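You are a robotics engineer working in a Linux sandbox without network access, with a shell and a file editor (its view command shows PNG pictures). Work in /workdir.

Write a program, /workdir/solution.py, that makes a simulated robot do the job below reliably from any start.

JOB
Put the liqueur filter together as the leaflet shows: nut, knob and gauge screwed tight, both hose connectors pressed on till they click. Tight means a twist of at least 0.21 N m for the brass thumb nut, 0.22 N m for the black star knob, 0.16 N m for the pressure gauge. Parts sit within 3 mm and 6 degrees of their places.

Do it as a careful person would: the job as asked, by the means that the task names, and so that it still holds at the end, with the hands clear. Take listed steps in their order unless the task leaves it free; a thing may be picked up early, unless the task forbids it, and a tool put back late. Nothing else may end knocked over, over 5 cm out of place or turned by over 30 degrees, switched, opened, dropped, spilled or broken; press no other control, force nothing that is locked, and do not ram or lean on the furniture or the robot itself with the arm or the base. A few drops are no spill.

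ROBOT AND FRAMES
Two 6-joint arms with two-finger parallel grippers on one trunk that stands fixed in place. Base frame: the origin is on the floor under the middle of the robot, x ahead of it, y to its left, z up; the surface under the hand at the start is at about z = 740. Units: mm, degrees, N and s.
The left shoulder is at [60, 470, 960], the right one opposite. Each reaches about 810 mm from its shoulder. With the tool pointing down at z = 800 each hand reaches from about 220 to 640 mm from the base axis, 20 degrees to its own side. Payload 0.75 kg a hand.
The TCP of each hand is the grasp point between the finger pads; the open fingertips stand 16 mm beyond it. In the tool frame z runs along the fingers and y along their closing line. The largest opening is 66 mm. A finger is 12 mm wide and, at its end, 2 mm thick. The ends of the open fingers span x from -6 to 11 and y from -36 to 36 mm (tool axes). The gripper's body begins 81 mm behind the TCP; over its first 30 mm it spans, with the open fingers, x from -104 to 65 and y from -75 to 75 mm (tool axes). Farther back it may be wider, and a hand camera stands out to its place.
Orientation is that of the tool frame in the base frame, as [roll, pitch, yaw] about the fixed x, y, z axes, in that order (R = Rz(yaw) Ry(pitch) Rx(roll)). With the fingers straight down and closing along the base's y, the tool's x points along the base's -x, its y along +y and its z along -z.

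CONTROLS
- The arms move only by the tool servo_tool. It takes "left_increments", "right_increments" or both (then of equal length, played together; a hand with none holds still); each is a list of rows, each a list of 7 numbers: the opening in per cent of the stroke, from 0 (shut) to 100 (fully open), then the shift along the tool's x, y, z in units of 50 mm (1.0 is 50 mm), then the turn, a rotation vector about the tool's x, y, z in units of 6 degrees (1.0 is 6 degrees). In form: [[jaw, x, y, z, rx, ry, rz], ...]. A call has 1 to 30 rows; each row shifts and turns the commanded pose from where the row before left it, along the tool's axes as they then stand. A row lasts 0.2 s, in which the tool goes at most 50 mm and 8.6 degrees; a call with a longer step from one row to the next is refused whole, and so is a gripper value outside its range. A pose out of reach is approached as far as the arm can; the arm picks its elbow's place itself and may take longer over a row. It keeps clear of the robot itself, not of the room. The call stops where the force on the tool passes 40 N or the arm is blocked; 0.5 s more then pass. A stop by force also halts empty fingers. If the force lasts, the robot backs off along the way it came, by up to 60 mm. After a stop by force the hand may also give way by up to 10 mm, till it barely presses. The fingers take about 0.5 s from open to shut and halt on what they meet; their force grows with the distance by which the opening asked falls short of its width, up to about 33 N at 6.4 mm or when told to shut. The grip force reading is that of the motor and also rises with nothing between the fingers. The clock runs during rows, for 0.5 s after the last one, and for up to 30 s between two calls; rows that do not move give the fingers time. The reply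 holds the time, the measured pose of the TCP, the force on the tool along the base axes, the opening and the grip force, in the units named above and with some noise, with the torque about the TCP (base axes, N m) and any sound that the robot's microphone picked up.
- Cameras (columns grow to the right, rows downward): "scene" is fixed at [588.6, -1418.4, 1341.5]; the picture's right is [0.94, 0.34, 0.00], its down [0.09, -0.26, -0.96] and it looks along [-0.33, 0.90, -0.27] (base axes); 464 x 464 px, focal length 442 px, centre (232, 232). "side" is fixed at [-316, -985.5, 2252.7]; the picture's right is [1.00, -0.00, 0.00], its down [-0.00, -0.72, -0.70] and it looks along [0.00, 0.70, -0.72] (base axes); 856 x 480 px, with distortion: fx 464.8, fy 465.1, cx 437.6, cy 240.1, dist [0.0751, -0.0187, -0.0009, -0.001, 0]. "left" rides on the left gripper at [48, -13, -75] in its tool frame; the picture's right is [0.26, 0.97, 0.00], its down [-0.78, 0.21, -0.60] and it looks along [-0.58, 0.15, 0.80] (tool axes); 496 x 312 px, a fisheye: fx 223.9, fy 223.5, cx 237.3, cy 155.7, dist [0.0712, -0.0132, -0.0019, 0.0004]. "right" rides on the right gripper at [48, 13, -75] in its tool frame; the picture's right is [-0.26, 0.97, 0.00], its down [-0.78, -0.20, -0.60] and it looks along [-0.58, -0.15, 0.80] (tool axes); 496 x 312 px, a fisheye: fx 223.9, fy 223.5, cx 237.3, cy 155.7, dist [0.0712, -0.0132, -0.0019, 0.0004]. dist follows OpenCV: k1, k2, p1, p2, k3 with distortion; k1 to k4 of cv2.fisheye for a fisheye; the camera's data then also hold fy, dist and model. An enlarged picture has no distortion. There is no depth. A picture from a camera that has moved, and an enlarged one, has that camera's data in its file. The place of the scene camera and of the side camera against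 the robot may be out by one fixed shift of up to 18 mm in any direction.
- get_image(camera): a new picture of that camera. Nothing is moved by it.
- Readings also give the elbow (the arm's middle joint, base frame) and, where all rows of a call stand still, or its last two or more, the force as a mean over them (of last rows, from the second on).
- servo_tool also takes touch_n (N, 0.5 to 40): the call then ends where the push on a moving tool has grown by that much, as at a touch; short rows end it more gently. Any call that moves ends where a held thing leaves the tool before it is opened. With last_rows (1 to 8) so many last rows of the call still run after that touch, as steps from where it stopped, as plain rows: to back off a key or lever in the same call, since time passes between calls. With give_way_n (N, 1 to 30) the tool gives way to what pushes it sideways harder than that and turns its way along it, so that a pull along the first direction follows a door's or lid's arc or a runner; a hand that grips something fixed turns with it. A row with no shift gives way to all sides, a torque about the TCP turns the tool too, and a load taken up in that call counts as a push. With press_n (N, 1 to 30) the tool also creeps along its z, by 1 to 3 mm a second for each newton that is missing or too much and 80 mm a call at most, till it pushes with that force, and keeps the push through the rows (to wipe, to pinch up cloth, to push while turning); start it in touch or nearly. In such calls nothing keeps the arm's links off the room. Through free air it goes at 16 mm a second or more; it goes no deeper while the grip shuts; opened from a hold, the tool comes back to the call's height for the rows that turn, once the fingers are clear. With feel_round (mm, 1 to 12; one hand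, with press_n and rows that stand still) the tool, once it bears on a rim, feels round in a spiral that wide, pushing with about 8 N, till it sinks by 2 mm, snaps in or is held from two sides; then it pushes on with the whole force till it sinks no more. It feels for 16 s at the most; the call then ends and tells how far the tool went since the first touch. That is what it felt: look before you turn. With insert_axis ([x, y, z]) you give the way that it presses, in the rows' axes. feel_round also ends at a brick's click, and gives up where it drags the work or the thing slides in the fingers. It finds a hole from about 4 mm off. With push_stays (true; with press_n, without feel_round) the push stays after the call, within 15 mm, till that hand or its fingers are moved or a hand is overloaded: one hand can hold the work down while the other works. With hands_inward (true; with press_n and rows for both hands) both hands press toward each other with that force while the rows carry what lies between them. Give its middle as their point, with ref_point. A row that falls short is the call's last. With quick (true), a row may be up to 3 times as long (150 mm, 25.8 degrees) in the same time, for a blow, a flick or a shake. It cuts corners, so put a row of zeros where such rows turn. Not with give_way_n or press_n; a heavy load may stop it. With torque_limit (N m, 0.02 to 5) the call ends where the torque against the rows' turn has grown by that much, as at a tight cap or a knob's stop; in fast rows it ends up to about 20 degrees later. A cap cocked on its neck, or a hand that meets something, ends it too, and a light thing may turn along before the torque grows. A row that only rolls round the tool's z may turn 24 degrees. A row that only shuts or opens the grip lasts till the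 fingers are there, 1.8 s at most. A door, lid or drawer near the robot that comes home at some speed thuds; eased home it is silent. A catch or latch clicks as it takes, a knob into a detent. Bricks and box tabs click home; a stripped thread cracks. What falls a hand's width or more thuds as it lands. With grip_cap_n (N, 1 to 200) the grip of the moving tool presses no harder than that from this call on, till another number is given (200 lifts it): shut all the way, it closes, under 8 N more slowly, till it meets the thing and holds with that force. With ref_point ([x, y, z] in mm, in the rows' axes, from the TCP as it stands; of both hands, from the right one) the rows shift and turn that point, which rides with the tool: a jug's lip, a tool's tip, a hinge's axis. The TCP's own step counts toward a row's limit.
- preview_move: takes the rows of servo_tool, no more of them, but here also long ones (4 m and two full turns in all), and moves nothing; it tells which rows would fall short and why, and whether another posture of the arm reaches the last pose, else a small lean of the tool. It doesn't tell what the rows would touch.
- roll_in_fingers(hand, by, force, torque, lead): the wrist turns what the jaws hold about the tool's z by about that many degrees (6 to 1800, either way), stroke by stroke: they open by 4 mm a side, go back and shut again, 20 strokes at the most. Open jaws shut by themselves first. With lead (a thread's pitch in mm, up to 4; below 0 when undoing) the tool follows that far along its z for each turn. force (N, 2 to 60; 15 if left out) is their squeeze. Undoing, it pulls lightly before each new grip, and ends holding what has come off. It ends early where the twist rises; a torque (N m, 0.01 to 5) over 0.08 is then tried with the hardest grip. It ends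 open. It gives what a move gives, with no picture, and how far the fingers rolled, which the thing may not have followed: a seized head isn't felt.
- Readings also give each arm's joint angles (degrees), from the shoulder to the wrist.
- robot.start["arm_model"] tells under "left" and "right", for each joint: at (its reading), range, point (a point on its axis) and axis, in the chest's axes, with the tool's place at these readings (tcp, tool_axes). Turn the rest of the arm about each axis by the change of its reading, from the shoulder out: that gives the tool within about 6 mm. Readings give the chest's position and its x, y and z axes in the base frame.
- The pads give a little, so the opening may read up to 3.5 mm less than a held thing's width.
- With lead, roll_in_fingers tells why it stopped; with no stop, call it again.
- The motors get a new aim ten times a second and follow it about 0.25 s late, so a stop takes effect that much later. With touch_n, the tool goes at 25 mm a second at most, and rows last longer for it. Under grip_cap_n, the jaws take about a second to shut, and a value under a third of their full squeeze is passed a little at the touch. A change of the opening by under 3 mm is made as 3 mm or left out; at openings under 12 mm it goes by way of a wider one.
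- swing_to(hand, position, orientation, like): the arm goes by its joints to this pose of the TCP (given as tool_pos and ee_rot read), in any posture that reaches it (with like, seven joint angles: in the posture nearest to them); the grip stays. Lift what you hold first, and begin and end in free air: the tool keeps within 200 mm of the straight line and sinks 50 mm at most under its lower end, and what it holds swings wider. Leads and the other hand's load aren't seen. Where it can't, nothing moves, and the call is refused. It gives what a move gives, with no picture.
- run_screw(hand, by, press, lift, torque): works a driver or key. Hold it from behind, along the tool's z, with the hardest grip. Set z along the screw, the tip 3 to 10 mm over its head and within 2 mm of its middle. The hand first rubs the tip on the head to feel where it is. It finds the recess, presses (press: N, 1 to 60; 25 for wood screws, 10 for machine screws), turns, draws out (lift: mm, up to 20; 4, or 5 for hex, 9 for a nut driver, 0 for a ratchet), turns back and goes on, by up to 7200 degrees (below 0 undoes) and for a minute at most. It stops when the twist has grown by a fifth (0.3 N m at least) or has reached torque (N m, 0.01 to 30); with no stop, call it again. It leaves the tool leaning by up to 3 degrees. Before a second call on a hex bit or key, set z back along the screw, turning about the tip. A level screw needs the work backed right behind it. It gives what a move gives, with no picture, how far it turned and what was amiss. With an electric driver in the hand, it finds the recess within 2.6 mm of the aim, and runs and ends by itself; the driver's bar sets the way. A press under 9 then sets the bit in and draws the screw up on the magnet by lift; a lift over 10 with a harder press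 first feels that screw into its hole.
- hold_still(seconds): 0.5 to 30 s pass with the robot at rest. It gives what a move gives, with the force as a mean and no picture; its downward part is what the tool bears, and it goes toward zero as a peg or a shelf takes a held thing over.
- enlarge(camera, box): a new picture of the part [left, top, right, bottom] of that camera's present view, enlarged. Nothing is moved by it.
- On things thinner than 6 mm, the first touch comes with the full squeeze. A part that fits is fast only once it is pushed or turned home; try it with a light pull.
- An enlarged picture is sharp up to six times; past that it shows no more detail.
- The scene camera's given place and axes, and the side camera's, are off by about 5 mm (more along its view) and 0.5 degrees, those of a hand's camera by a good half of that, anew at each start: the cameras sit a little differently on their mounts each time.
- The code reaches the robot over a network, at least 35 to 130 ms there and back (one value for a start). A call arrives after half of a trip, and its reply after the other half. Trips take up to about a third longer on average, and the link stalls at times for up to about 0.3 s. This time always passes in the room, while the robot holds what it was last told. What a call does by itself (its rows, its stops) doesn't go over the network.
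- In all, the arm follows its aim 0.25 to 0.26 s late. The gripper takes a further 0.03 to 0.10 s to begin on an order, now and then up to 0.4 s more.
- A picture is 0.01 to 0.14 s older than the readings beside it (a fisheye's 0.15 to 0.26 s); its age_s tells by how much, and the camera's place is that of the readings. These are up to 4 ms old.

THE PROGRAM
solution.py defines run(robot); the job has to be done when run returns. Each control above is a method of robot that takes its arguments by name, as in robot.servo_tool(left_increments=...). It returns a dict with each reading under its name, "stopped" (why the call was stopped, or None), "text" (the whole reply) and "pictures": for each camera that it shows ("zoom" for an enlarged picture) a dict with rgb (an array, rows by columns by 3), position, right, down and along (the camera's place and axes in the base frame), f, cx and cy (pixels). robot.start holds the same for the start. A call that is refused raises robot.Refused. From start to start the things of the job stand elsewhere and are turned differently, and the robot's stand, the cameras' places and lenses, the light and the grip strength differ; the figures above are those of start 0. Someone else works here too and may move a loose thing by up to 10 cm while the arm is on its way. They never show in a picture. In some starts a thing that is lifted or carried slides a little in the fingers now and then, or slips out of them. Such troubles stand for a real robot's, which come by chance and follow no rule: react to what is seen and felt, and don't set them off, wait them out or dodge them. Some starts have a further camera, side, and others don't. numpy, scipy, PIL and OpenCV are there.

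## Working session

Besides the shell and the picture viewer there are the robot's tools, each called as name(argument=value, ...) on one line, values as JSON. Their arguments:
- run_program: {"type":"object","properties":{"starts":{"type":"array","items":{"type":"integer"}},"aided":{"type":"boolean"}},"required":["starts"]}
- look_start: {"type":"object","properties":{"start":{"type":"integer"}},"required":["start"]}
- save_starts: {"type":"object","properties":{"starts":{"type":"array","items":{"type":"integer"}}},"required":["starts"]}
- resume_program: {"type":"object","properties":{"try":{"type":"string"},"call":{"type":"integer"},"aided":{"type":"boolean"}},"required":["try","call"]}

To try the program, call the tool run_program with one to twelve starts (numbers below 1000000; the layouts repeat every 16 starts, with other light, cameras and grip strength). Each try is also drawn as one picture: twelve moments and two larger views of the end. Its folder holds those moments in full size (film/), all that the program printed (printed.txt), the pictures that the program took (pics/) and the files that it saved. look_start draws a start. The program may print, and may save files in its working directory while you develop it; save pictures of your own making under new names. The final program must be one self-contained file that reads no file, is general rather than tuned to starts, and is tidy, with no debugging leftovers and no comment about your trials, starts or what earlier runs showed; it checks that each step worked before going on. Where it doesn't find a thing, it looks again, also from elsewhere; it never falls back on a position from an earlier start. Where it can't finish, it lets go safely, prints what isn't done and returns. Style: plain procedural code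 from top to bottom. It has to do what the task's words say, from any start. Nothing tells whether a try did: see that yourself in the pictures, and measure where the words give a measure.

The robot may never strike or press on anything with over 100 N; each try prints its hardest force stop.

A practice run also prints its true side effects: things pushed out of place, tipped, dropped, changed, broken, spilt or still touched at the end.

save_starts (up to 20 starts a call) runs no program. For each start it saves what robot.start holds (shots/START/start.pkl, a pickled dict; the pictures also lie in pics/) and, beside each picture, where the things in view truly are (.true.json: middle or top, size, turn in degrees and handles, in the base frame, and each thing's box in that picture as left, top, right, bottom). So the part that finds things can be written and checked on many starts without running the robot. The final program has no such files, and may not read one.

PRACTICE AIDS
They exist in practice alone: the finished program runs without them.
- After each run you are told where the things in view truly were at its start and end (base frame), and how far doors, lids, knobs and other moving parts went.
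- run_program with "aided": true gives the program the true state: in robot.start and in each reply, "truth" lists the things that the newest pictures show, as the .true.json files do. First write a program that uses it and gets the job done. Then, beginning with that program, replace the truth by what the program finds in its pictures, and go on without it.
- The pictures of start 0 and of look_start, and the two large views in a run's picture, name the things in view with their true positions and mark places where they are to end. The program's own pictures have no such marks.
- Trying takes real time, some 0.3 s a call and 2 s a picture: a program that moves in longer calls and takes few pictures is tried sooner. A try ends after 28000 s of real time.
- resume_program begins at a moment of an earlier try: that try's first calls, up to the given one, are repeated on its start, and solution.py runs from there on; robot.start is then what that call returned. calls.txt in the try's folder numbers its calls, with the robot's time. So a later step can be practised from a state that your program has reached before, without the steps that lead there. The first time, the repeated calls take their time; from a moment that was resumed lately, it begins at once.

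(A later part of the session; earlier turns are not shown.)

```bash
cd /workdir; sed -n 1296,1365p runs/037_start145/log.txt | grep -vE "steer|bear" | cut -c1-170; grep -E "^TRUE (clear|black)|^TIGHT|^TURN" runs/037_start145/log.txt | cut -c1-120; ls runs/037_start145/o12*pin.jpg runs/037_start145/o13*pin.jpg
```

```text
HAND True m0.39 s0.69 G[-8.2 -0.6  6.5] ax[-0.94 -0.01 -0.34] err[-0.5  2.9  0.1] tilt 94.5/90 true on base [  -6. -101.   71.]
  1299 1680s r travel<hover<set_on r48 P[ 38.  -68.5  55.6] F[-4. -1.  1.] Tz0.04 w20.6  
BASE (array([ 425.1, -142.2,  741. ]), np.float64(33.2), array([ 0., -0.])) ([426.0, -144.0, 819.0], 33.0)
  1301 1681s r travel<hover<set_on r4 P[ 63.4 -30.2  58.6] F[-4. -1.  2.] Tz-0.05 w20.6  
HAND True m0.30 s0.69 G[-8.2 -0.6  6.4] ax[-0.94 -0.01 -0.35] err[-0.2  2.2 -1.9] tilt 0.3/5 true on base [ 62.8 -30.   83. ]
  1303 1683s r glide<line_up<thread_on r4 P[ 66.4 -30.7  48.5] F[-4. -1.  2.] Tz0.01 w20.6  
  1305 1686s r creep<line_up<thread_on r5 P[ 67.5 -28.6  47.4] F[-3. -1.  0.] Tz0.03 w20.6  
  1306 1687s r creep<line_up<thread_on r5 P[ 66.  -28.4  41. ] F[-5. -1.  2.] Tz0.03 w20.6  
  1307 1690s r creep<thread_on<put_on r12 P[ 66.6 -29.5  35.6] F[ 2. -1.  2.] Tz0.03 w20.6 row 11 (right hand): the force on the tool changed by as much as was asked; the
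  1308 1692s r creep<thread_on<put_on r6 P[ 66.6 -29.5  35.6] F[-6. -4.  5.] Tz0.04 w20.6  
PUT True 29.6 drop 0
TRUE blue hose connector [ 64.4 -31.1  32.5] tilt 7 yaw -98.0 base [426.0, -144.0, 819.0] 33.0
  1311 1698s r set_jaw<let_go<set_on r3 T[ 64.1 -39.9  46.8] F[-0. -0.  0.] Tz0.02 w31.5  
  1312 1700s r glide<rise<let_go r5 T[ 65.9 -40.3  86. ] F[ 5.  2. -2.] Tz-0.04 w31.5  
STATE on13 call 1312
  1314 1709s r travel<reach_round<press_home r36 T[ 68.8 -43.  129.6] F[-5. -3. -0.] Tz-0.02 w25.6  
BASE (array([ 425. , -143.3,  740.2]), np.float64(33.7), array([-0.,  0.])) ([426.0, -144.0, 819.0], 33.0)
  1316 1710s r glide<reach_round<press_home r5 T[ 75.1 -33.3  95.6] F[1. 0. 1.] Tz0.05 w25.6  
PIN blue hose connector m0.14 s0.31 None 
TROUBLE it isn't on its pin reach_round<press_home<fit_in
  1318 1713s r glide<leave<free_hands r7 T[ 78.7 -44.2 159.3] F[-3. -2. -0.] Tz-0.03 w25.6  
  1319 1715s r travel<look_down_on<find_base r9 T[-40.9 -22.2 335.4] F[4. 3. 2.] Tz0.04 w25.6  
  1320 1717s r set_jaw<look_down_on<find_base r3 T[-40.7 -22.2 335.4] F[0. 0. 0.] Tz0.02 w65.5  
  1322 1720s r travel<look_down_on<sightings_of r8 T[ 73.6 -37.2 187.7] F[-5. -4. -1.] Tz0.01 w65.5  
BASE (array([ 425.2, -143.9,  740. ]), np.float64(34.0), array([0., 0.])) ([426.0, -144.0, 819.0], 33.0)
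PIN blue hose connector m0.38 s0.73 (array([-0.1,  0.3,  7.8]), np.float64(7.3)) err[-0.9  2.2  1.1] tilt 7.3/7 true on base [ 64.4 -31.1  55. ]
  1325 1723s r travel<reach_round<press_home r10 T[ 72.9 -41.1 134.2] F[0. 0. 1.] Tz-0.04 w25.6  
BASE (array([ 424.8, -143.6,  740. ]), np.float64(33.7), array([-0.,  0.])) ([426.0, -144.0, 819.0], 33.0)
  1327 1725s r glide<reach_round<press_home r5 T[ 68.6 -38.   91. ] F[1. 0. 1.] Tz0.00 w25.6  
PIN blue hose connector m0.16 s0.34 None 
TROUBLE it isn't on its pin reach_round<press_home<fit_in
  1329 1727s r glide<leave<free_hands r7 T[ 73.9 -47.  155.8] F[-5. -3. -0.] Tz-0.01 w25.6  
  1330 1729s r travel<look_down_on<find_base r9 T[-38.3 -21.5 334.5] F[4. 3. 2.] Tz0.07 w25.6  
  1331 1732s r set_jaw<look_down_on<find_base r3 T[-37.1 -21.1 333.7] F[1. 1. 1.] Tz0.01 w65.5  
  1333 1734s r travel<look_down_on<sightings_of r8 T[ 73.2 -38.7 186.2] F[-4. -3. -1.] Tz0.06 w65.5  
BASE (array([ 425.2, -143.8,  740. ]), np.float64(34.0), array([-0.,  0.])) ([426.0, -144.0, 819.0], 33.0)
PIN blue hose connector m0.37 s0.70 (array([-0.3,  0.4,  7. ]), np.float64(7.3)) err[-1.2  2.3  0.3] tilt 7.3/7 true on base [ 64.4 -31.1  55. ]
  1336 1738s r travel<reach_round<press_home r10 T[ 74.8 -41.9 139.2] F[1. 0. 1.] Tz-0.05 w25.6  
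BASE (array([ 425. , -143.7,  740. ]), np.float64(33.8), array([-0.,  0.])) ([426.0, -144.0, 819.0], 33.0)
  1338 1740s r glide<reach_round<press_home r6 T[ 67.9 -38.4  90.8] F[1. 0. 1.] Tz0.03 w25.6  
PIN blue hose connector m0.27 s0.53 (array([0. , 0.4, 6.8]), np.float64(7.1)) err[-1.1  2.4  0.1] tilt 7.1/7 true on base [ 64.4 -31.1  55. ]
  1340 1742s r glide<reach_round<press_home r7 T[ 67.8 -33.6  72.4] F[1. 0. 1.] Tz0.02 w25.6  
  1342 1744s r settle<press_home<fit_in r3 T[ 67.6 -33.7  71.3] F[-1. -0. -1.] Tz-0.04 w25.6  
  1343 1746s r set_jaw<press_home<fit_in r4 T[ 68.4 -33.9  71.3] F[ 2.  2. -0.] Tz-0.05 w9.4  
  1355 1764s r set_jaw<press_home<fit_in r3 T[ 70.7 -32.5  64.7] F[ 2.  1. -0.] Tz-0.04 w19.3  
  1356 1766s r glide<leave<press_home r7 T[ 76.9 -45.1 131.4] F[-0. -0. -1.] Tz-0.00 w19.3  
BASE (array([ 424.9, -143.4,  739.9]), np.float64(33.8), array([-0.,  0.])) ([426.0, -144.0, 819.0], 33.0)
PIN blue hose connector m0.47 s0.80 (array([0.1, 0.4, 0.6]), np.float64(2.5)) err[-1.3  2.6  0.1] tilt 2.5/3 true on base [ 65.5 -29.4  49. ]
TRUE blue hose connector [ 65.5 -29.4  26.5] tilt 3 yaw -97.0 base [426.0, -144.0, 819.0] 33.0
DONE 13 blue hose connector 1766
STATE 14 call 1360
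  1361 1769s r glide<leave<free_hands r6 T[ 76.8 -45.5 195.5] F[-5. -3. -1.] Tz-0.02 w19.3  
  1362 1772s r travel<park<stand_clear r14 T[-316.3 -218.1  273.5] F[1. 0. 0.] Tz0.01 w19.3  
END 1772.0
TURN right 0 201.0 537.0
TIGHT True 203 0.08
TIGHT True 74 0.08
TRUE clear filter bell [-1.4 -0.3 34.5] tilt 2 yaw -26.0 base [426.0, -145.0, 819.0] 33.0
TRUE clear filter bell [-1.4 -0.3 34.5] tilt 1 yaw -26.0 base [426.0, -145.0, 819.0] 33.0
TRUE black star knob [ -0.8   0.5 153.5] tilt 1 yaw 123.0 base [426.0, -145.0, 819.0] 33.0
TURN right 0 201.0 537.0
TIGHT True 63 0.08
TIGHT True 73 0.08
TRUE black star knob [  0.    0.  145.5] tilt 0 yaw -68.0 base [426.0, -145.0, 819.0] 33.0
TURN right -8 348.0 387.0
TIGHT False 37 0.09
TIGHT False 43 0.09
TIGHT False 33 0.09
TIGHT False 44 0.09
TIGHT False 34 0.09
TIGHT False 43 0.09
TIGHT False 23 0.09
TIGHT False 43 0.09
TIGHT False 15 0.09
TIGHT True 43 0.09
TIGHT True 43 0.09
runs/037_start145/o1234_pin.jpg
runs/037_start145/o1265_pin.jpg
runs/037_start145/o1285_pin.jpg
runs/037_start145/o1317_pin.jpg
runs/037_start145/o1324_pin.jpg
runs/037_start145/o1328_pin.jpg
runs/037_start145/o1335_pin.jpg
runs/037_start145/o1339_pin.jpg
runs/037_start145/o1359_pin.jpg
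```

```bash
cd /workdir; ls; ls dev dev/src; cp -r dev/src dev/src_037 2>/dev/null; wc -l dev/src/*; cat dev/src/s2_motion.py
```

```text
__pycache__
dev
pics
runs
shots
solution.py
start0
dev:
__pycache__
a1.py
a10.py
a11.py
a2.py
a3.py
a4.py
a5.py
a6.py
a7.py
a8.py
a9.py
b1.py
b2.py
b3.py
b4.py
b5.py
b6.py
b7.py
b8.py
bell_pics.pkl
build.py
c1.py
c10.py
c11.py
c12.py
c2.py
c3.py
c4.py
c5.py
c6.py
c7.py
c8.py
c9.py
cam0.py
d1.py
d2.py
d3.py
d4.py
devhooks.py
dims.py
e1.py
e2.py
e3.py
e4.py
e5.py
e_tmp.py
errs.pkl
ex.py
f1.py
f2.py
f3.py
fails.py
fit0.py
g.pkl
g1.py
g2.py
g3.py
g4.py
h1.py
h10.py
h11.py
h12.py
h2.py
h3.py
h4.py
h5.py
h6.py
h7.py
h8.py
h9.py
i1.py
i2.py
i3.py
i4.py
i5.py
i6.py
j1.py
j2.py
j3.py
k1.py
k2.py
k3.py
k4.py
kin0.py
lg.sh
lib.py
lib_old.py
look.pkl
look2.pkl
m1.py
m2.py
m3.py
m4.py
m5.py
m5_0.pkl
m5_1.pkl
m6.py
m7.py
m_left.png
m_right.png
mk.sh
mont.py
n1.py
n2.py
n3.py
off.py
pin.pkl
plot.py
seats.pkl
src
src_029b
src_035
sub.py
summ.py
sv
t_a.py
t_cal.py
t_common.py
t_e1.py
t_e2.py
t_e3.py
t_e4.py
t_e5.py
t_e6.py
t_f.py
t_fric.py
t_full.py
t_g.py
t_h.py
t_i.py
t_j.py
t_res.py
t_short.py
t_sv.py
v.png
va.png
vb.png
world.py

dev/src:
s1_core.py
s2_motion.py
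s3_vision.py
s4_base.py
s5_parts.py
s6_plan.py
s7_find.py
s8_carry.py
s9_fit.py
   230 dev/src/s1_core.py
   166 dev/src/s2_motion.py
   223 dev/src/s3_vision.py
   196 dev/src/s4_base.py
    75 dev/src/s5_parts.py
   304 dev/src/s6_plan.py
   322 dev/src/s7_find.py
   269 dev/src/s8_carry.py
   383 dev/src/s9_fit.py
  2168 total
# ---------------------------------------------------------------- moving

def forget_lead(arm):
    arm.aim, arm.bias = arm.read.copy(), np.zeros(6)


def lead_of(arm):
    """By how much each joint's aim is ahead of the joint."""
    return wrap(backward(arm, arm.aim) - arm.q)


def send(arm, aims, **options):
    """Plays aims (poses as the motors read them), one to a row. Tells why it stopped early, if it did."""
    for first in range(0, len(aims), 30):
        rows = []
        for T in aims[first:first + 30]:
            step = inverse(arm.aim) @ T
            rows.append([float(v) for v in (100 * arm.jaw / STROKE, *(step[:3, 3] / 50), *(to_rotvec(step[:3, :3]) / 6))])
            arm.aim = T
        take_readings(S.robot.servo_tool(**{arm.name + "_increments": rows}, **options))
        stopped = S.reply["stopped"] or next((key for key in S.reply if "out of reach" in key), None)
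        if stopped:
            forget_lead(arm)
        if arm.held and (arm.width < 0.6 * arm.clamp or "left the tool" in str(stopped)):
            arm.held.T, arm.held.near, arm.held = None, tool(arm)[:3, 3], None
            raise Trouble("it slipped out of the fingers")
        if stopped:
            return stopped
    return None


def in_rows(start, aims, pace):
    """Cuts a chain of aims into rows of at most pace millimetres, and a turn to match."""
    rows = []
    for T in aims:
        far, wide = gap(start, T)
        count = int(max(far / pace, wide / min(8.0, 1.5 + pace / 3))) + 1
        rows += [between(start, T, (k + 1) / count) for k in range(count)]
        start = T
    return rows


def follow(arm, joints, pace=40.0, rest=2, free=True, **options):
    """Goes through a chain of joint readings. Each joint is led by as much as its friction holds it back.

    A move through free air also teaches how far the joints sag (bias) and, where they turn back, their friction."""
    start, last, before = arm.q, arm.q, lead_of(arm)
    drag = was = np.clip((before - arm.bias) / arm.friction, -1, 1)
    aims, run = [], np.zeros(6)
    for q in joints:
        run = np.where((q - last) * run < 0, 0, run) + q - last
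        drag = np.clip(drag + (q - last) / 0.06, -1, 1)
        aims.append(forward(arm, q + arm.bias + arm.friction * drag))
        last = q
    stopped = send(arm, in_rows(arm.aim, aims, pace) + aims[-1:] * rest, **options)
    if free and stopped:
        raise Trouble("the arm was stopped on its way")
    if free:
        lead, way = lead_of(arm), np.sign(run)
        slid = (abs(run) > 0.3) & ((abs(arm.q - start) > 0.15) | (abs(run) > 3))
        turned_back = (way * (arm.q - start) > 0.15) & (was * way < -0.9) & (abs(arm.q - start).max() < 8) & (np.arange(6) < 3)
        felt = np.clip(way * (lead - before) / 2, 0.3 * FRICTION, 1.5 * FRICTION)
        arm.friction = np.where(turned_back, (arm.friction + felt) / 2, arm.friction)
        drag = np.where(slid | turned_back, way, np.clip((lead - arm.bias) / arm.friction, -1, 1))
        arm.bias = np.clip(lead - arm.friction * drag, -4, 4)
    return stopped


def straight(arm, start, goal, pace):
    return [joints_for(arm, T) for T in in_rows(start, [goal], 0.9 * pace)]


def glide(arm, goal, pace=25.0, **options):
    """A straight move of the tool to a true pose."""
    joints = straight(arm, tool(arm), goal, pace)
    if min(min((q - JOINT_LOW).min(), (JOINT_HIGH - q).min()) for q in joints[len(joints) // 2:]) < -3:
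        raise Trouble("a pose is out of reach")
    return follow(arm, joints, pace, **options)


def steer(arm, point, target, within, axis=UP, tries=4):
    """Brings a point of the hand onto the line through a target, by the two easy-going wrist joints alone."""
    across, start, most = np.eye(3) - 0.9 * np.outer(axis, axis), backward(arm, arm.aim)[3:5], None
    for _ in range(tries):
        q = arm.q + arm.fix[:6]
        here = carry(forward(arm, q), point)
        miss = np.cross(np.cross(axis, target - here), axis)
        if length(miss) < within:
            return
        J = across @ np.array([carry(forward(arm, q + 0.1 * np.eye(6)[j]), point) - here for j in (3, 4)]).T / 0.1
        step, aim = np.linalg.solve(J.T @ J + 0.2 * np.eye(2), J.T @ miss), backward(arm, arm.aim)
        most = abs(step) + 0.6 if most is None else most
        aim[3:5] = np.clip(aim[3:5] + 0.85 * step, start - most, start + most)
        send(arm, [forward(arm, aim)] * 2)


def settle(arm, goal, within, high=2.0, axis=None):
    """Brings the fingertips to their goal: by the whole arm while far off, then across an axis by the wrist.

    Where something holds the hand off, it isn't forced."""
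    def far_off(along):
        miss = carry(goal, tips) - carry(tool(arm), tips)
        return abs(miss @ axis) > along or length(np.cross(miss, axis)) > 3.0 or gap(goal, tool(arm))[1] > 1.8

    tips, axis, bias = [0, 0, 10], goal[:3, 2] if axis is None else axis, arm.bias
    for _ in range(3):
        for _ in range(3):
            if far_off(high):
                follow(arm, [joints_for(arm, goal)])
        if gap(forward(arm, arm.q + arm.bias), forward(arm, arm.q + bias))[0] > 9:
            arm.bias = bias
            follow(arm, [joints_for(arm, goal)], free=False)
            return
        steer(arm, tips, carry(goal, tips), within, axis)
        if not far_off(high + 2):
            return


def as_read(arm, direction):
    """The direction in which the aim has to go for the tool truly to go the given way."""
    return unit(forward(arm, joints_for(arm, shifted(tool(arm), direction)))[:3, 3] - arm.read[:3, 3])


def creep(arm, by, pace=1.5, **options):
    """A short, plain shift of the aim, which disturbs the hand's line least."""
    way, count = as_read(arm, unit(by)) * length(by), int(length(by) / pace) + 1
    return send(arm, [shifted(arm.aim, way * (k + 1) / count) for k in range(count)], **options)


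def give(arm, force, torque=(0, 0, 0)):
    """By how much the joints give under a load on the hand."""
    J = np.array([twist_between(arm.read, forward(arm, arm.q + 0.01 * joint)) / 0.01 for joint in np.eye(6)])
    return J @ np.r_[torque, np.degrees(force) / 1000] / STIFFNESS


def weigh(arm, down):
    """Adds a light downward push of that many newtons to whatever the hand does next."""
    extra = give(arm, -down * UP)
    arm.bias = arm.bias + extra
    send(arm, [forward(arm, backward(arm, arm.aim) + extra)])


def bear(arm, down, share=0.75):
    """One step towards a plain downward push of that many newtons, without any shove or twist."""
    aim = forward(arm, backward(arm, arm.aim) + share * np.clip(give(arm, arm.force - down * UP, arm.torque), -5, 5))
    stopped = send(arm, in_rows(arm.aim, [aim], 5) + [aim] * 3)
    arm.bias = lead_of(arm)
    return stopped


def relax(arm):
    for _ in range(4):
        if length(arm.force) > 4 or length(arm.torque) > 0.2:
            bear(arm, 0.0, 0.9)


def feel_for_hole(arm):
    axis = [float(v) for v in arm.aim[:3, :3].T @ as_read(arm, -UP)]
    if not send(arm, [arm.aim] * 3, press_n=8, feel_round=5, insert_axis=axis):
        forget_lead(arm)
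        relax(arm)


def set_jaw(arm, width, rows=3, **options):
    arm.jaw = float(np.clip(width, 0.0, STROKE))
    return send(arm, [arm.aim] * rows, **options)
```

```bash
cd /workdir; cat dev/src/s9_fit.py
```

```text
# ---------------------------------------------------------------- putting a part in its place

def thread_on(arm, site, top, mouth=0.0):
    """Gets the held part's hole over a pin, which it meets at that height: by feel, if it doesn't slip on at once."""
    line_up(arm, site, top + 3.5, mouth)
    if creep(arm, (top - 10 - height(arm, site)) * UP, 1.3, touch_n=7):
        creep(arm, -7 * UP, 1.3)
    for _ in range(2):
        if height(arm, site) > top - 3.5 and arm.force[2] < 4:
            steer(arm, carry(arm.G, mouth * UP), carry(site.base, arm.held.place), 1.0, tries=2)
            creep(arm, -4 * UP, 1.3)
    if height(arm, site) > top - 3.5 and astray(arm, site, mouth) < 4:
        feel_for_hole(arm)
    return height(arm, site) < top - 2.5 and astray(arm, site, mouth) < (4.5 if arm.held.kind in (KNOB, GAUGE, PLUG) else 12)


def slide_down(arm, site, to):
    """Lowers the held part along its pin to a height, or till it bears on something. Tells how far short it stays."""
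    lower(arm, site.at(to), 9)
    return height(arm, site) - to


def slide_past(arm, site, top, to):
    """Lowers the held part to a height, past an edge that may hold it up."""
    return slide_down(arm, site, to) < 15 or thread_on(arm, site, top) and slide_down(arm, site, to) < 15


def put_on(arm, site):
    """Brings the held part down on its pin. Tells whether it went on."""
    kind, seat = arm.held.kind, arm.held.place[2]
    if kind is RING:
        glide(arm, site.at(seat + site.drop + 14), 15)
        line_up(arm, site, seat + site.drop + 4)
        creep(arm, (seat + site.drop - 5 - height(arm, site)) * UP, 1.0, touch_n=7)
        return True
    if kind in (DISC, NUT):
        line_up(arm, site, ROD_TOP + 4, within=1.2)
        return (slide_past(arm, site, ROD_TOP, SHOULDER + 12) and thread_on(arm, site, SHOULDER)
                and slide_down(arm, site, seat + site.drop) < 12)
    if kind is BELL:
        slide_down(arm, site, BOSS + 95)
        line_up(arm, site, BOSS + 86, within=1.0)
        return (slide_past(arm, site, BOSS + 70, ROD_TOP - 84) and thread_on(arm, site, ROD_TOP - 96, 96)
                and slide_down(arm, site, seat - 2) < 7)
    return thread_on(arm, site, ROD_TOP if kind is KNOB else PLATE + 12)


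def note_fitted(part, z=None):
    """Keeps track of what is on the base: a part at that height of its pin, or off it."""
    part.fitted, part.at = z is not None, np.array([*part.place[:2], z or 0.0])
    S.stack = 10.0 * sum(known.fitted and known.kind is DISC for known in S.parts)
    S.bell_on = any(known.fitted and known.kind is BELL for known in S.parts)
    move_base(S.base)


def set_on(grip):
    """Puts the held part on its pin and lets go. Tells whether that could be done with this grip."""
    arm, part = grip.arm, grip.arm.held
    for _ in range(3):
        site = hover(arm, grip)
        if site is None:
            return False
        went_on, z = put_on(arm, site), height(arm, site)
        if went_on:
            note_fitted(part, z if part.kind in (NUT, KNOB, GAUGE, PLUG) else part.place[2])
            let_go(arm, max(40, part.hover - z))
            return True
        rise(arm, part.hover - z, 12)
    return False


def deliver(part):
    """Brings a part from the table to its pin, by way of another grip if need be."""
    for _ in range(5):
        plan = take(part)
        if plan.stop is None and set_on(plan.grip):
            return
        part.shunned += [(plan.grip.arm.name, plan.grip.lean)] * (plan.stop is None)
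        put_down(plan.grip.arm, plan.stop)
    raise Trouble("it would not go on")


def see_on_pin(arm, part, heights):
    """A part's pose on the base, looked for at several heights of its pin, and askew."""
    starts = [S.base @ upright([*part.place[:2], z]) for z in heights]
    askew = pose(about_y(6), [4, 0, 3]) if part.kind is RING else pose(about_y(2.5), [1, 0, 2])
    starts += [starts[0] @ pose(about_z(way), 0) @ askew for way in range(0, 360, 45)]
    pic = closeup(arm, np.vstack([body(part, T) for T in starts]), 10)
    doubt, alike = (3, 3, 8, 1.5, 1.5, 3), part.kind.two_sided
    seen = max((fit_part([pic], part, T, (3, 2, 1.5, 1, 0.7), doubt) for T in starts), key=lambda seen: seen.merit if alike else seen.edges)
    if not alike:
        seen = polish([pic], part, seen, doubt)
    return seen.T if seen.score > 0.36 and (seen.merit > 0.08 if alike else seen.edges > 0.2) else None


def sightings_of(part, above=0.0):
    """A part's pose against its place, as seen from one side after another."""
    arm, seat, cameras = S.busy, part.place[2], []
    marks = body(part, S.base @ upright(part.place))
    for k in range(3):
        if k or length(tool(arm)[:3, 3] - marks.mean(0)) > 170 or clear_view(arm, tool(arm), marks, photo(arm)) < 0.7:
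            arm = look_down_on(marks, 120, S.arms, cameras) or arm
        cameras.append((tool(arm) @ eye(arm))[:3, 3])
        sight_base(arm)
        T = see_on_pin(arm, part, np.arange(seat, seat + above + 5, 4))
        if T is not None:
            yield inverse(S.base @ upright(part.place)) @ T


def sits_right(part, above=0.0):
    """Looks whether a part sits in its place, or on its pin at most that far above it."""
    return any(length(off[:2, 3]) < 3 and -4 < off[2, 3] < 3.5 + above and angle(off[:3, 2], UP) < 5 + above / 2
               for off in sightings_of(part, above))


def nudge(ring, side):
    """Pushes the ring against the boss from one side, with the shut fingers."""
    room, tips = surroundings(ring), np.array([[x, y, 16] for x in (-3.5, 7.5) for y in (-2.5, 2.5)])
    corners = pose(pointing(np.repeat(HEADINGS, 7), np.tile([-50, -35, -20, 0, 20, 35, 50], len(HEADINGS))), 0)
    reach = carry(corners, tips)
    middle = reach.mean(1)
    poses = shifted(corners, S.base[:3, 3] - middle + side * (29 - ((reach - middle[:, None]) @ side).min(1))[:, None])
    poses[:, 2, 3] = S.base[2, 3] + ring.place[2] + 3 - reach[..., 2].min(1)
    best = cheapest([Bag(arm=arm, width=2, cost=0) for arm in S.arms], lambda grip: best_way(
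        grip, room, poses, lambda poses: [poses] + [shifted(poses, 13 * side + up * UP) for up in (0, 20, 45)], [(0, 3, 0)]))
    if best is None:
        raise Trouble("no way was found to push it into its seat")
    arm, end = best.grip.arm, best.ways[0].T
    take_turn(arm)
    arm.jaw = 0.0
    travel(arm, shifted(end, 13 * side + 45 * UP))
    glide(arm, shifted(end, 13 * side), 8)
    settle(arm, shifted(end, 13 * side), 1.5, high=1.0, axis=UP)
    glide(arm, end, 2, free=False, touch_n=8)
    glide(arm, shifted(end, 13 * side + 45 * UP), 12)


def seat_ring(ring):
    """Pushes the ring over while it hangs on the boss."""
    for _ in range(4):
        off = next(sightings_of(ring), None)
        if off is None:
            break
        low_side = off[:3, 3] + 25 * off[:3, 2]
        if length(low_side[:2]) < 2.4 and off[2, 3] < 2.5:
            return
        nudge(ring, S.base[:3, :3] @ unit(low_side * [1, 1, 0]))
    raise Trouble("it doesn't go into its seat")


# ---------------------------------------------------------------- screwing and pressing

def way_in(grip, room, poses):
    """The best of the poses to come to along the fingers, from as far back as the arm gets."""
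    for far in (LOOK, LOOK / 2):
        way = best_way(grip, room, poses, lambda poses: [backed(poses, back) for back in (0, 12, 25, far)], ((16, 3, 0), (LET_GO, 2, 2)))
        if way:
            way.far, way.cost = far, way.cost + (far < LOOK)
            return way
    return None


def plan_turning(part):
    """The grip with which a part on its thread is best turned, the run of headings and the way in.

    An arm that is nearly stretched out is unsteady."""
    room, T, best = surroundings(part), S.base @ upright(part.place), None
    for least, elbow, extra in ((4.5, 33, 0), (1.5, 33, 4), (4.5, 0, 5), (1.5, 0, 9)):
        for lean in (0, 8, -8, 16, -16, 24, -24, 34, -34, 45, -45, 55, -55):
            for arm in S.arms:
                cost = extra + abs(lean) / 6 + 2 * bool(lean)
                if best is None or best.cost > cost:
                    grip = grip_at(arm, *part.kind.regrip, lean, ahead=abs(lean) / 20)
                    first, last = turning_arc(arm, room, T, grip.G, grip.width, least, elbow)
                    way = last - first > 20 and way_in(grip, room, around(T, grip.G, np.arange(first, last + 1, 3)))
                    if way and (best is None or best.cost > cost + 250 / (last - first - 12)):
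                        best = Bag(grip=grip, first=first, last=last, way=way, cost=cost + 250 / (last - first - 12))
    if best is None:
        raise Trouble("no way was found to turn it")
    return best


def reach_round(part, grip, way, z=None):
    """Brings the open fingers round a part on its pin, as if it were at that height. Gives the pose they are set for."""
    arm, seat, before = grip.arm, part.place[2], S.base
    take_turn(arm)
    arm.jaw = way.opening
    travel(arm, backed(way.T, way.far), rest=3)
    sight_base(arm)
    goal = S.base @ inverse(before) @ way.T
    if gap(goal, way.T)[0] > 8:
        raise Trouble("the base has moved")
    glide(arm, backed(goal, 25), rest=3)
    T = see_on_pin(arm, part, (seat, seat + 4, seat + 8))
    if T is None:
        raise Trouble("it isn't on its pin")
    held_at = carry(T, grip.z * UP)
    T = pose(S.base[:3, :3], [*held_at[:2], T[2, 3] if z is None else S.base[2, 3] + z])
    goal = nearest_turn(T, grip.G, goal)
    glide(arm, goal, 7)
    return T


def heading_of(grip):
    """How the hand stands round the part's seat."""
    return bearing((inverse(grip.seat) @ tool(grip.arm) @ grip.G)[:3, 0])


def turn(grip, degrees, pace, **options):
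    """Turns the hand clockwise, as seen from above, about the axis of the part between its fingers."""
    arm, bias, steps = grip.arm, grip.arm.bias, np.linspace(0, degrees, int(abs(degrees) / pace) + 2)[1:]
    if grip.lean == 0:
        stopped = send(arm, [arm.aim @ pose(about_z(step), 0) for step in steps], **options)
    else:
        stopped = follow(arm, joints_for(arm, around(grip.seat, grip.G, heading_of(grip) - steps)), rest=0, free=False, **options)
    arm.bias = bias
    return stopped


def twist(grip):
    """The clockwise twist on the part between the fingers, with the joints' friction in it."""
    arm = grip.arm
    lever, axis = arm.read[:3, :3] @ grip.G[:3, 3], arm.read[:3, :3] @ grip.G[:3, 2]
    return (arm.torque - np.cross(lever, arm.force) / 1000) @ axis


def tighten(grip, run, need, idle):
    """Turns on in small steps, that far at most. Tells whether the twist, less the idle one, rose well over what is needed."""
    twists = []
    for _ in range(int(min(run, 45) / 2.5)):
        turn(grip, 2.5, 3)
        check_grip(grip)
        twists.append(twist(grip) - idle)
        if len(twists) > 1 and min(twists[-2:]) > 1.3 * need + 0.02:
            return True
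    return len(twists) > 8 and np.median(twists[-5:]) > 1.15 * need


def check_grip(grip):
    if not holding(grip):
        raise Trouble("it isn't between the fingers")


def screw(part):
    """Turns a part down its thread, stroke by stroke, till it is tight under two separate grips."""
    def run_left():
        return (heading_of(grip) - plan.first + 10) % 360 - 10

    plan = plan_turning(part)
    grip, arm = plan.grip, plan.grip.arm
    grip.seat = reach_round(part, grip, plan.way, part.place[2])
    set_jaw(arm, grip.width + LET_GO)
    idles, total, snug, firm = [0.08], 0.0, False, 0
    while firm < 2 and total < 3300:
        turn(grip, run_left() - min(plan.last - plan.first, 70 if snug else 360), 8 if grip.lean else 22)
        settle(arm, around(grip.seat, grip.G, np.array([heading_of(grip)]))[0], 1.0)
        set_jaw(arm, 0, 3)
        check_grip(grip)
        weigh(arm, 4)
        run = run_left()
        if snug or turn(grip, run, 6 if grip.lean else 12, torque_limit=0.1):
            tight = tighten(grip, run_left() + 4, part.kind.tight, np.median(idles))
            snug, firm = tight or not snug or twist(grip) > np.median(idles) + 0.08, tight * (firm + 1)
        else:
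            idles.append(np.clip(twist(grip), 0.04, 0.14))
        total += max(run - run_left(), 20)
        weigh(arm, -4)
        set_jaw(arm, grip.width + LET_GO)
    leave(arm)
    if firm < 2:
        raise Trouble("it did not get tight")
    note_fitted(part, part.place[2])


def press_home(part):
    """Takes a connector by its barb and pushes straight down, harder and harder, till it clicks."""
    room = surroundings(part)
    options = [grip_at(arm, *PLUG.regrip, lean) for lean in (0, 10, -10, 20, -20, 30, -30, 45) for arm in S.arms]
    best = cheapest(options, lambda grip: way_in(grip, room, around(part.T, grip.G)))
    if best is None:
        raise Trouble("no way was found to press it on")
    grip, arm = best.grip, best.grip.arm
    T = reach_round(part, grip, best.ways[0])
    settle(arm, nearest_turn(T, grip.G, tool(arm)), 1.0)
    set_jaw(arm, 0, 4)
    check_grip(grip)
    barb, clicks = carry(inverse(tool(arm)) @ T, grip.z * UP) * [1, 0, 1], S.clicks
    steer(arm, barb, carry(S.base, part.place), 0.7, tries=3)
    for push in (6, 10, 14, 18, 22, 25, 28, 31, 33, 34, 34):
        if S.clicks > clicks or bear(arm, push):
            break
    relax(arm)
    steer(arm, barb, carry(S.base, part.place), 1.0, tries=2)
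    set_jaw(arm, grip.width + LET_GO)
    leave(arm)
    if S.clicks == part.clicks:
        raise Trouble("it did not click")
    note_fitted(part, part.place[2])


# ---------------------------------------------------------------- the job

def free_hands():
    """Puts down whatever is held and gets the working hand clear."""
    arm = S.busy
    if arm and arm.held:
        lift_clear(arm, 20)
        put_down(arm)
    elif arm:
        relax(arm)
        if arm.jaw == 0:
            set_jaw(arm, arm.width + LET_GO)
        leave(arm)


def take_stock(part):
    """After a trouble: finds out anew where the base is, and whether the part is on its pin."""
    x, y = S.base[:2, 3]
    find_base([(x, y)] + BASE_PLACES)
    if part.fitted or part.T is None and part.near is not None and length(part.near[:2] - carry(S.base, part.place)[:2]) < 45:
        loose = 8.0 * (part.kind in (NUT, KNOB, GAUGE, PLUG))
        note_fitted(part, part.place[2] + loose / 2)
        if not sits_right(part, loose):
            part.T, part.near = None, carry(S.base, part.place)
            note_fitted(part)


def fit_in(part):
    if not part.fitted:
        part.clicks = S.clicks
        deliver(part)
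    if part.kind is RING:
        seat_ring(part)
    elif part.kind is PLUG:
        press_home(part)
    elif part.kind in (NUT, KNOB, GAUGE):
        screw(part)
    if not sits_right(part):
        raise Trouble("it doesn't sit in its place")


def persist(step, mend, *things):
    """Tries a step several times over, and sets things straight between the tries."""
    for tries_left in range(5, -1, -1):
        try:
            if tries_left < 5:
                free_hands()
                mend(*things)
            return step(*things)
        except (Trouble, S.robot.Refused):
            if not tries_left:
                raise


def get_ready():
    find_base(BASE_PLACES)
    calibrate()
    survey(overlook())
    for part in S.parts:
        if part.T is None and part.kind is BELL:
            find_again(part, None)


def stand_clear():
    free_hands()
    for arm in S.arms:
        park(arm)


def run(robot):
    begin(robot)
    to_do = list(S.parts)
    try:
        persist(get_ready, lambda: None)
        while to_do:
            persist(fit_in, take_stock, to_do[0])
            to_do.pop(0)
    except (Trouble, robot.Refused) as trouble:
        print("Not done: %s (%s)." % (", ".join(part.name for part in to_do), trouble))
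    try:
        persist(stand_clear, lambda: None)
    except (Trouble, robot.Refused) as trouble:
        print("The hands are not clear (%s)." % trouble)
```

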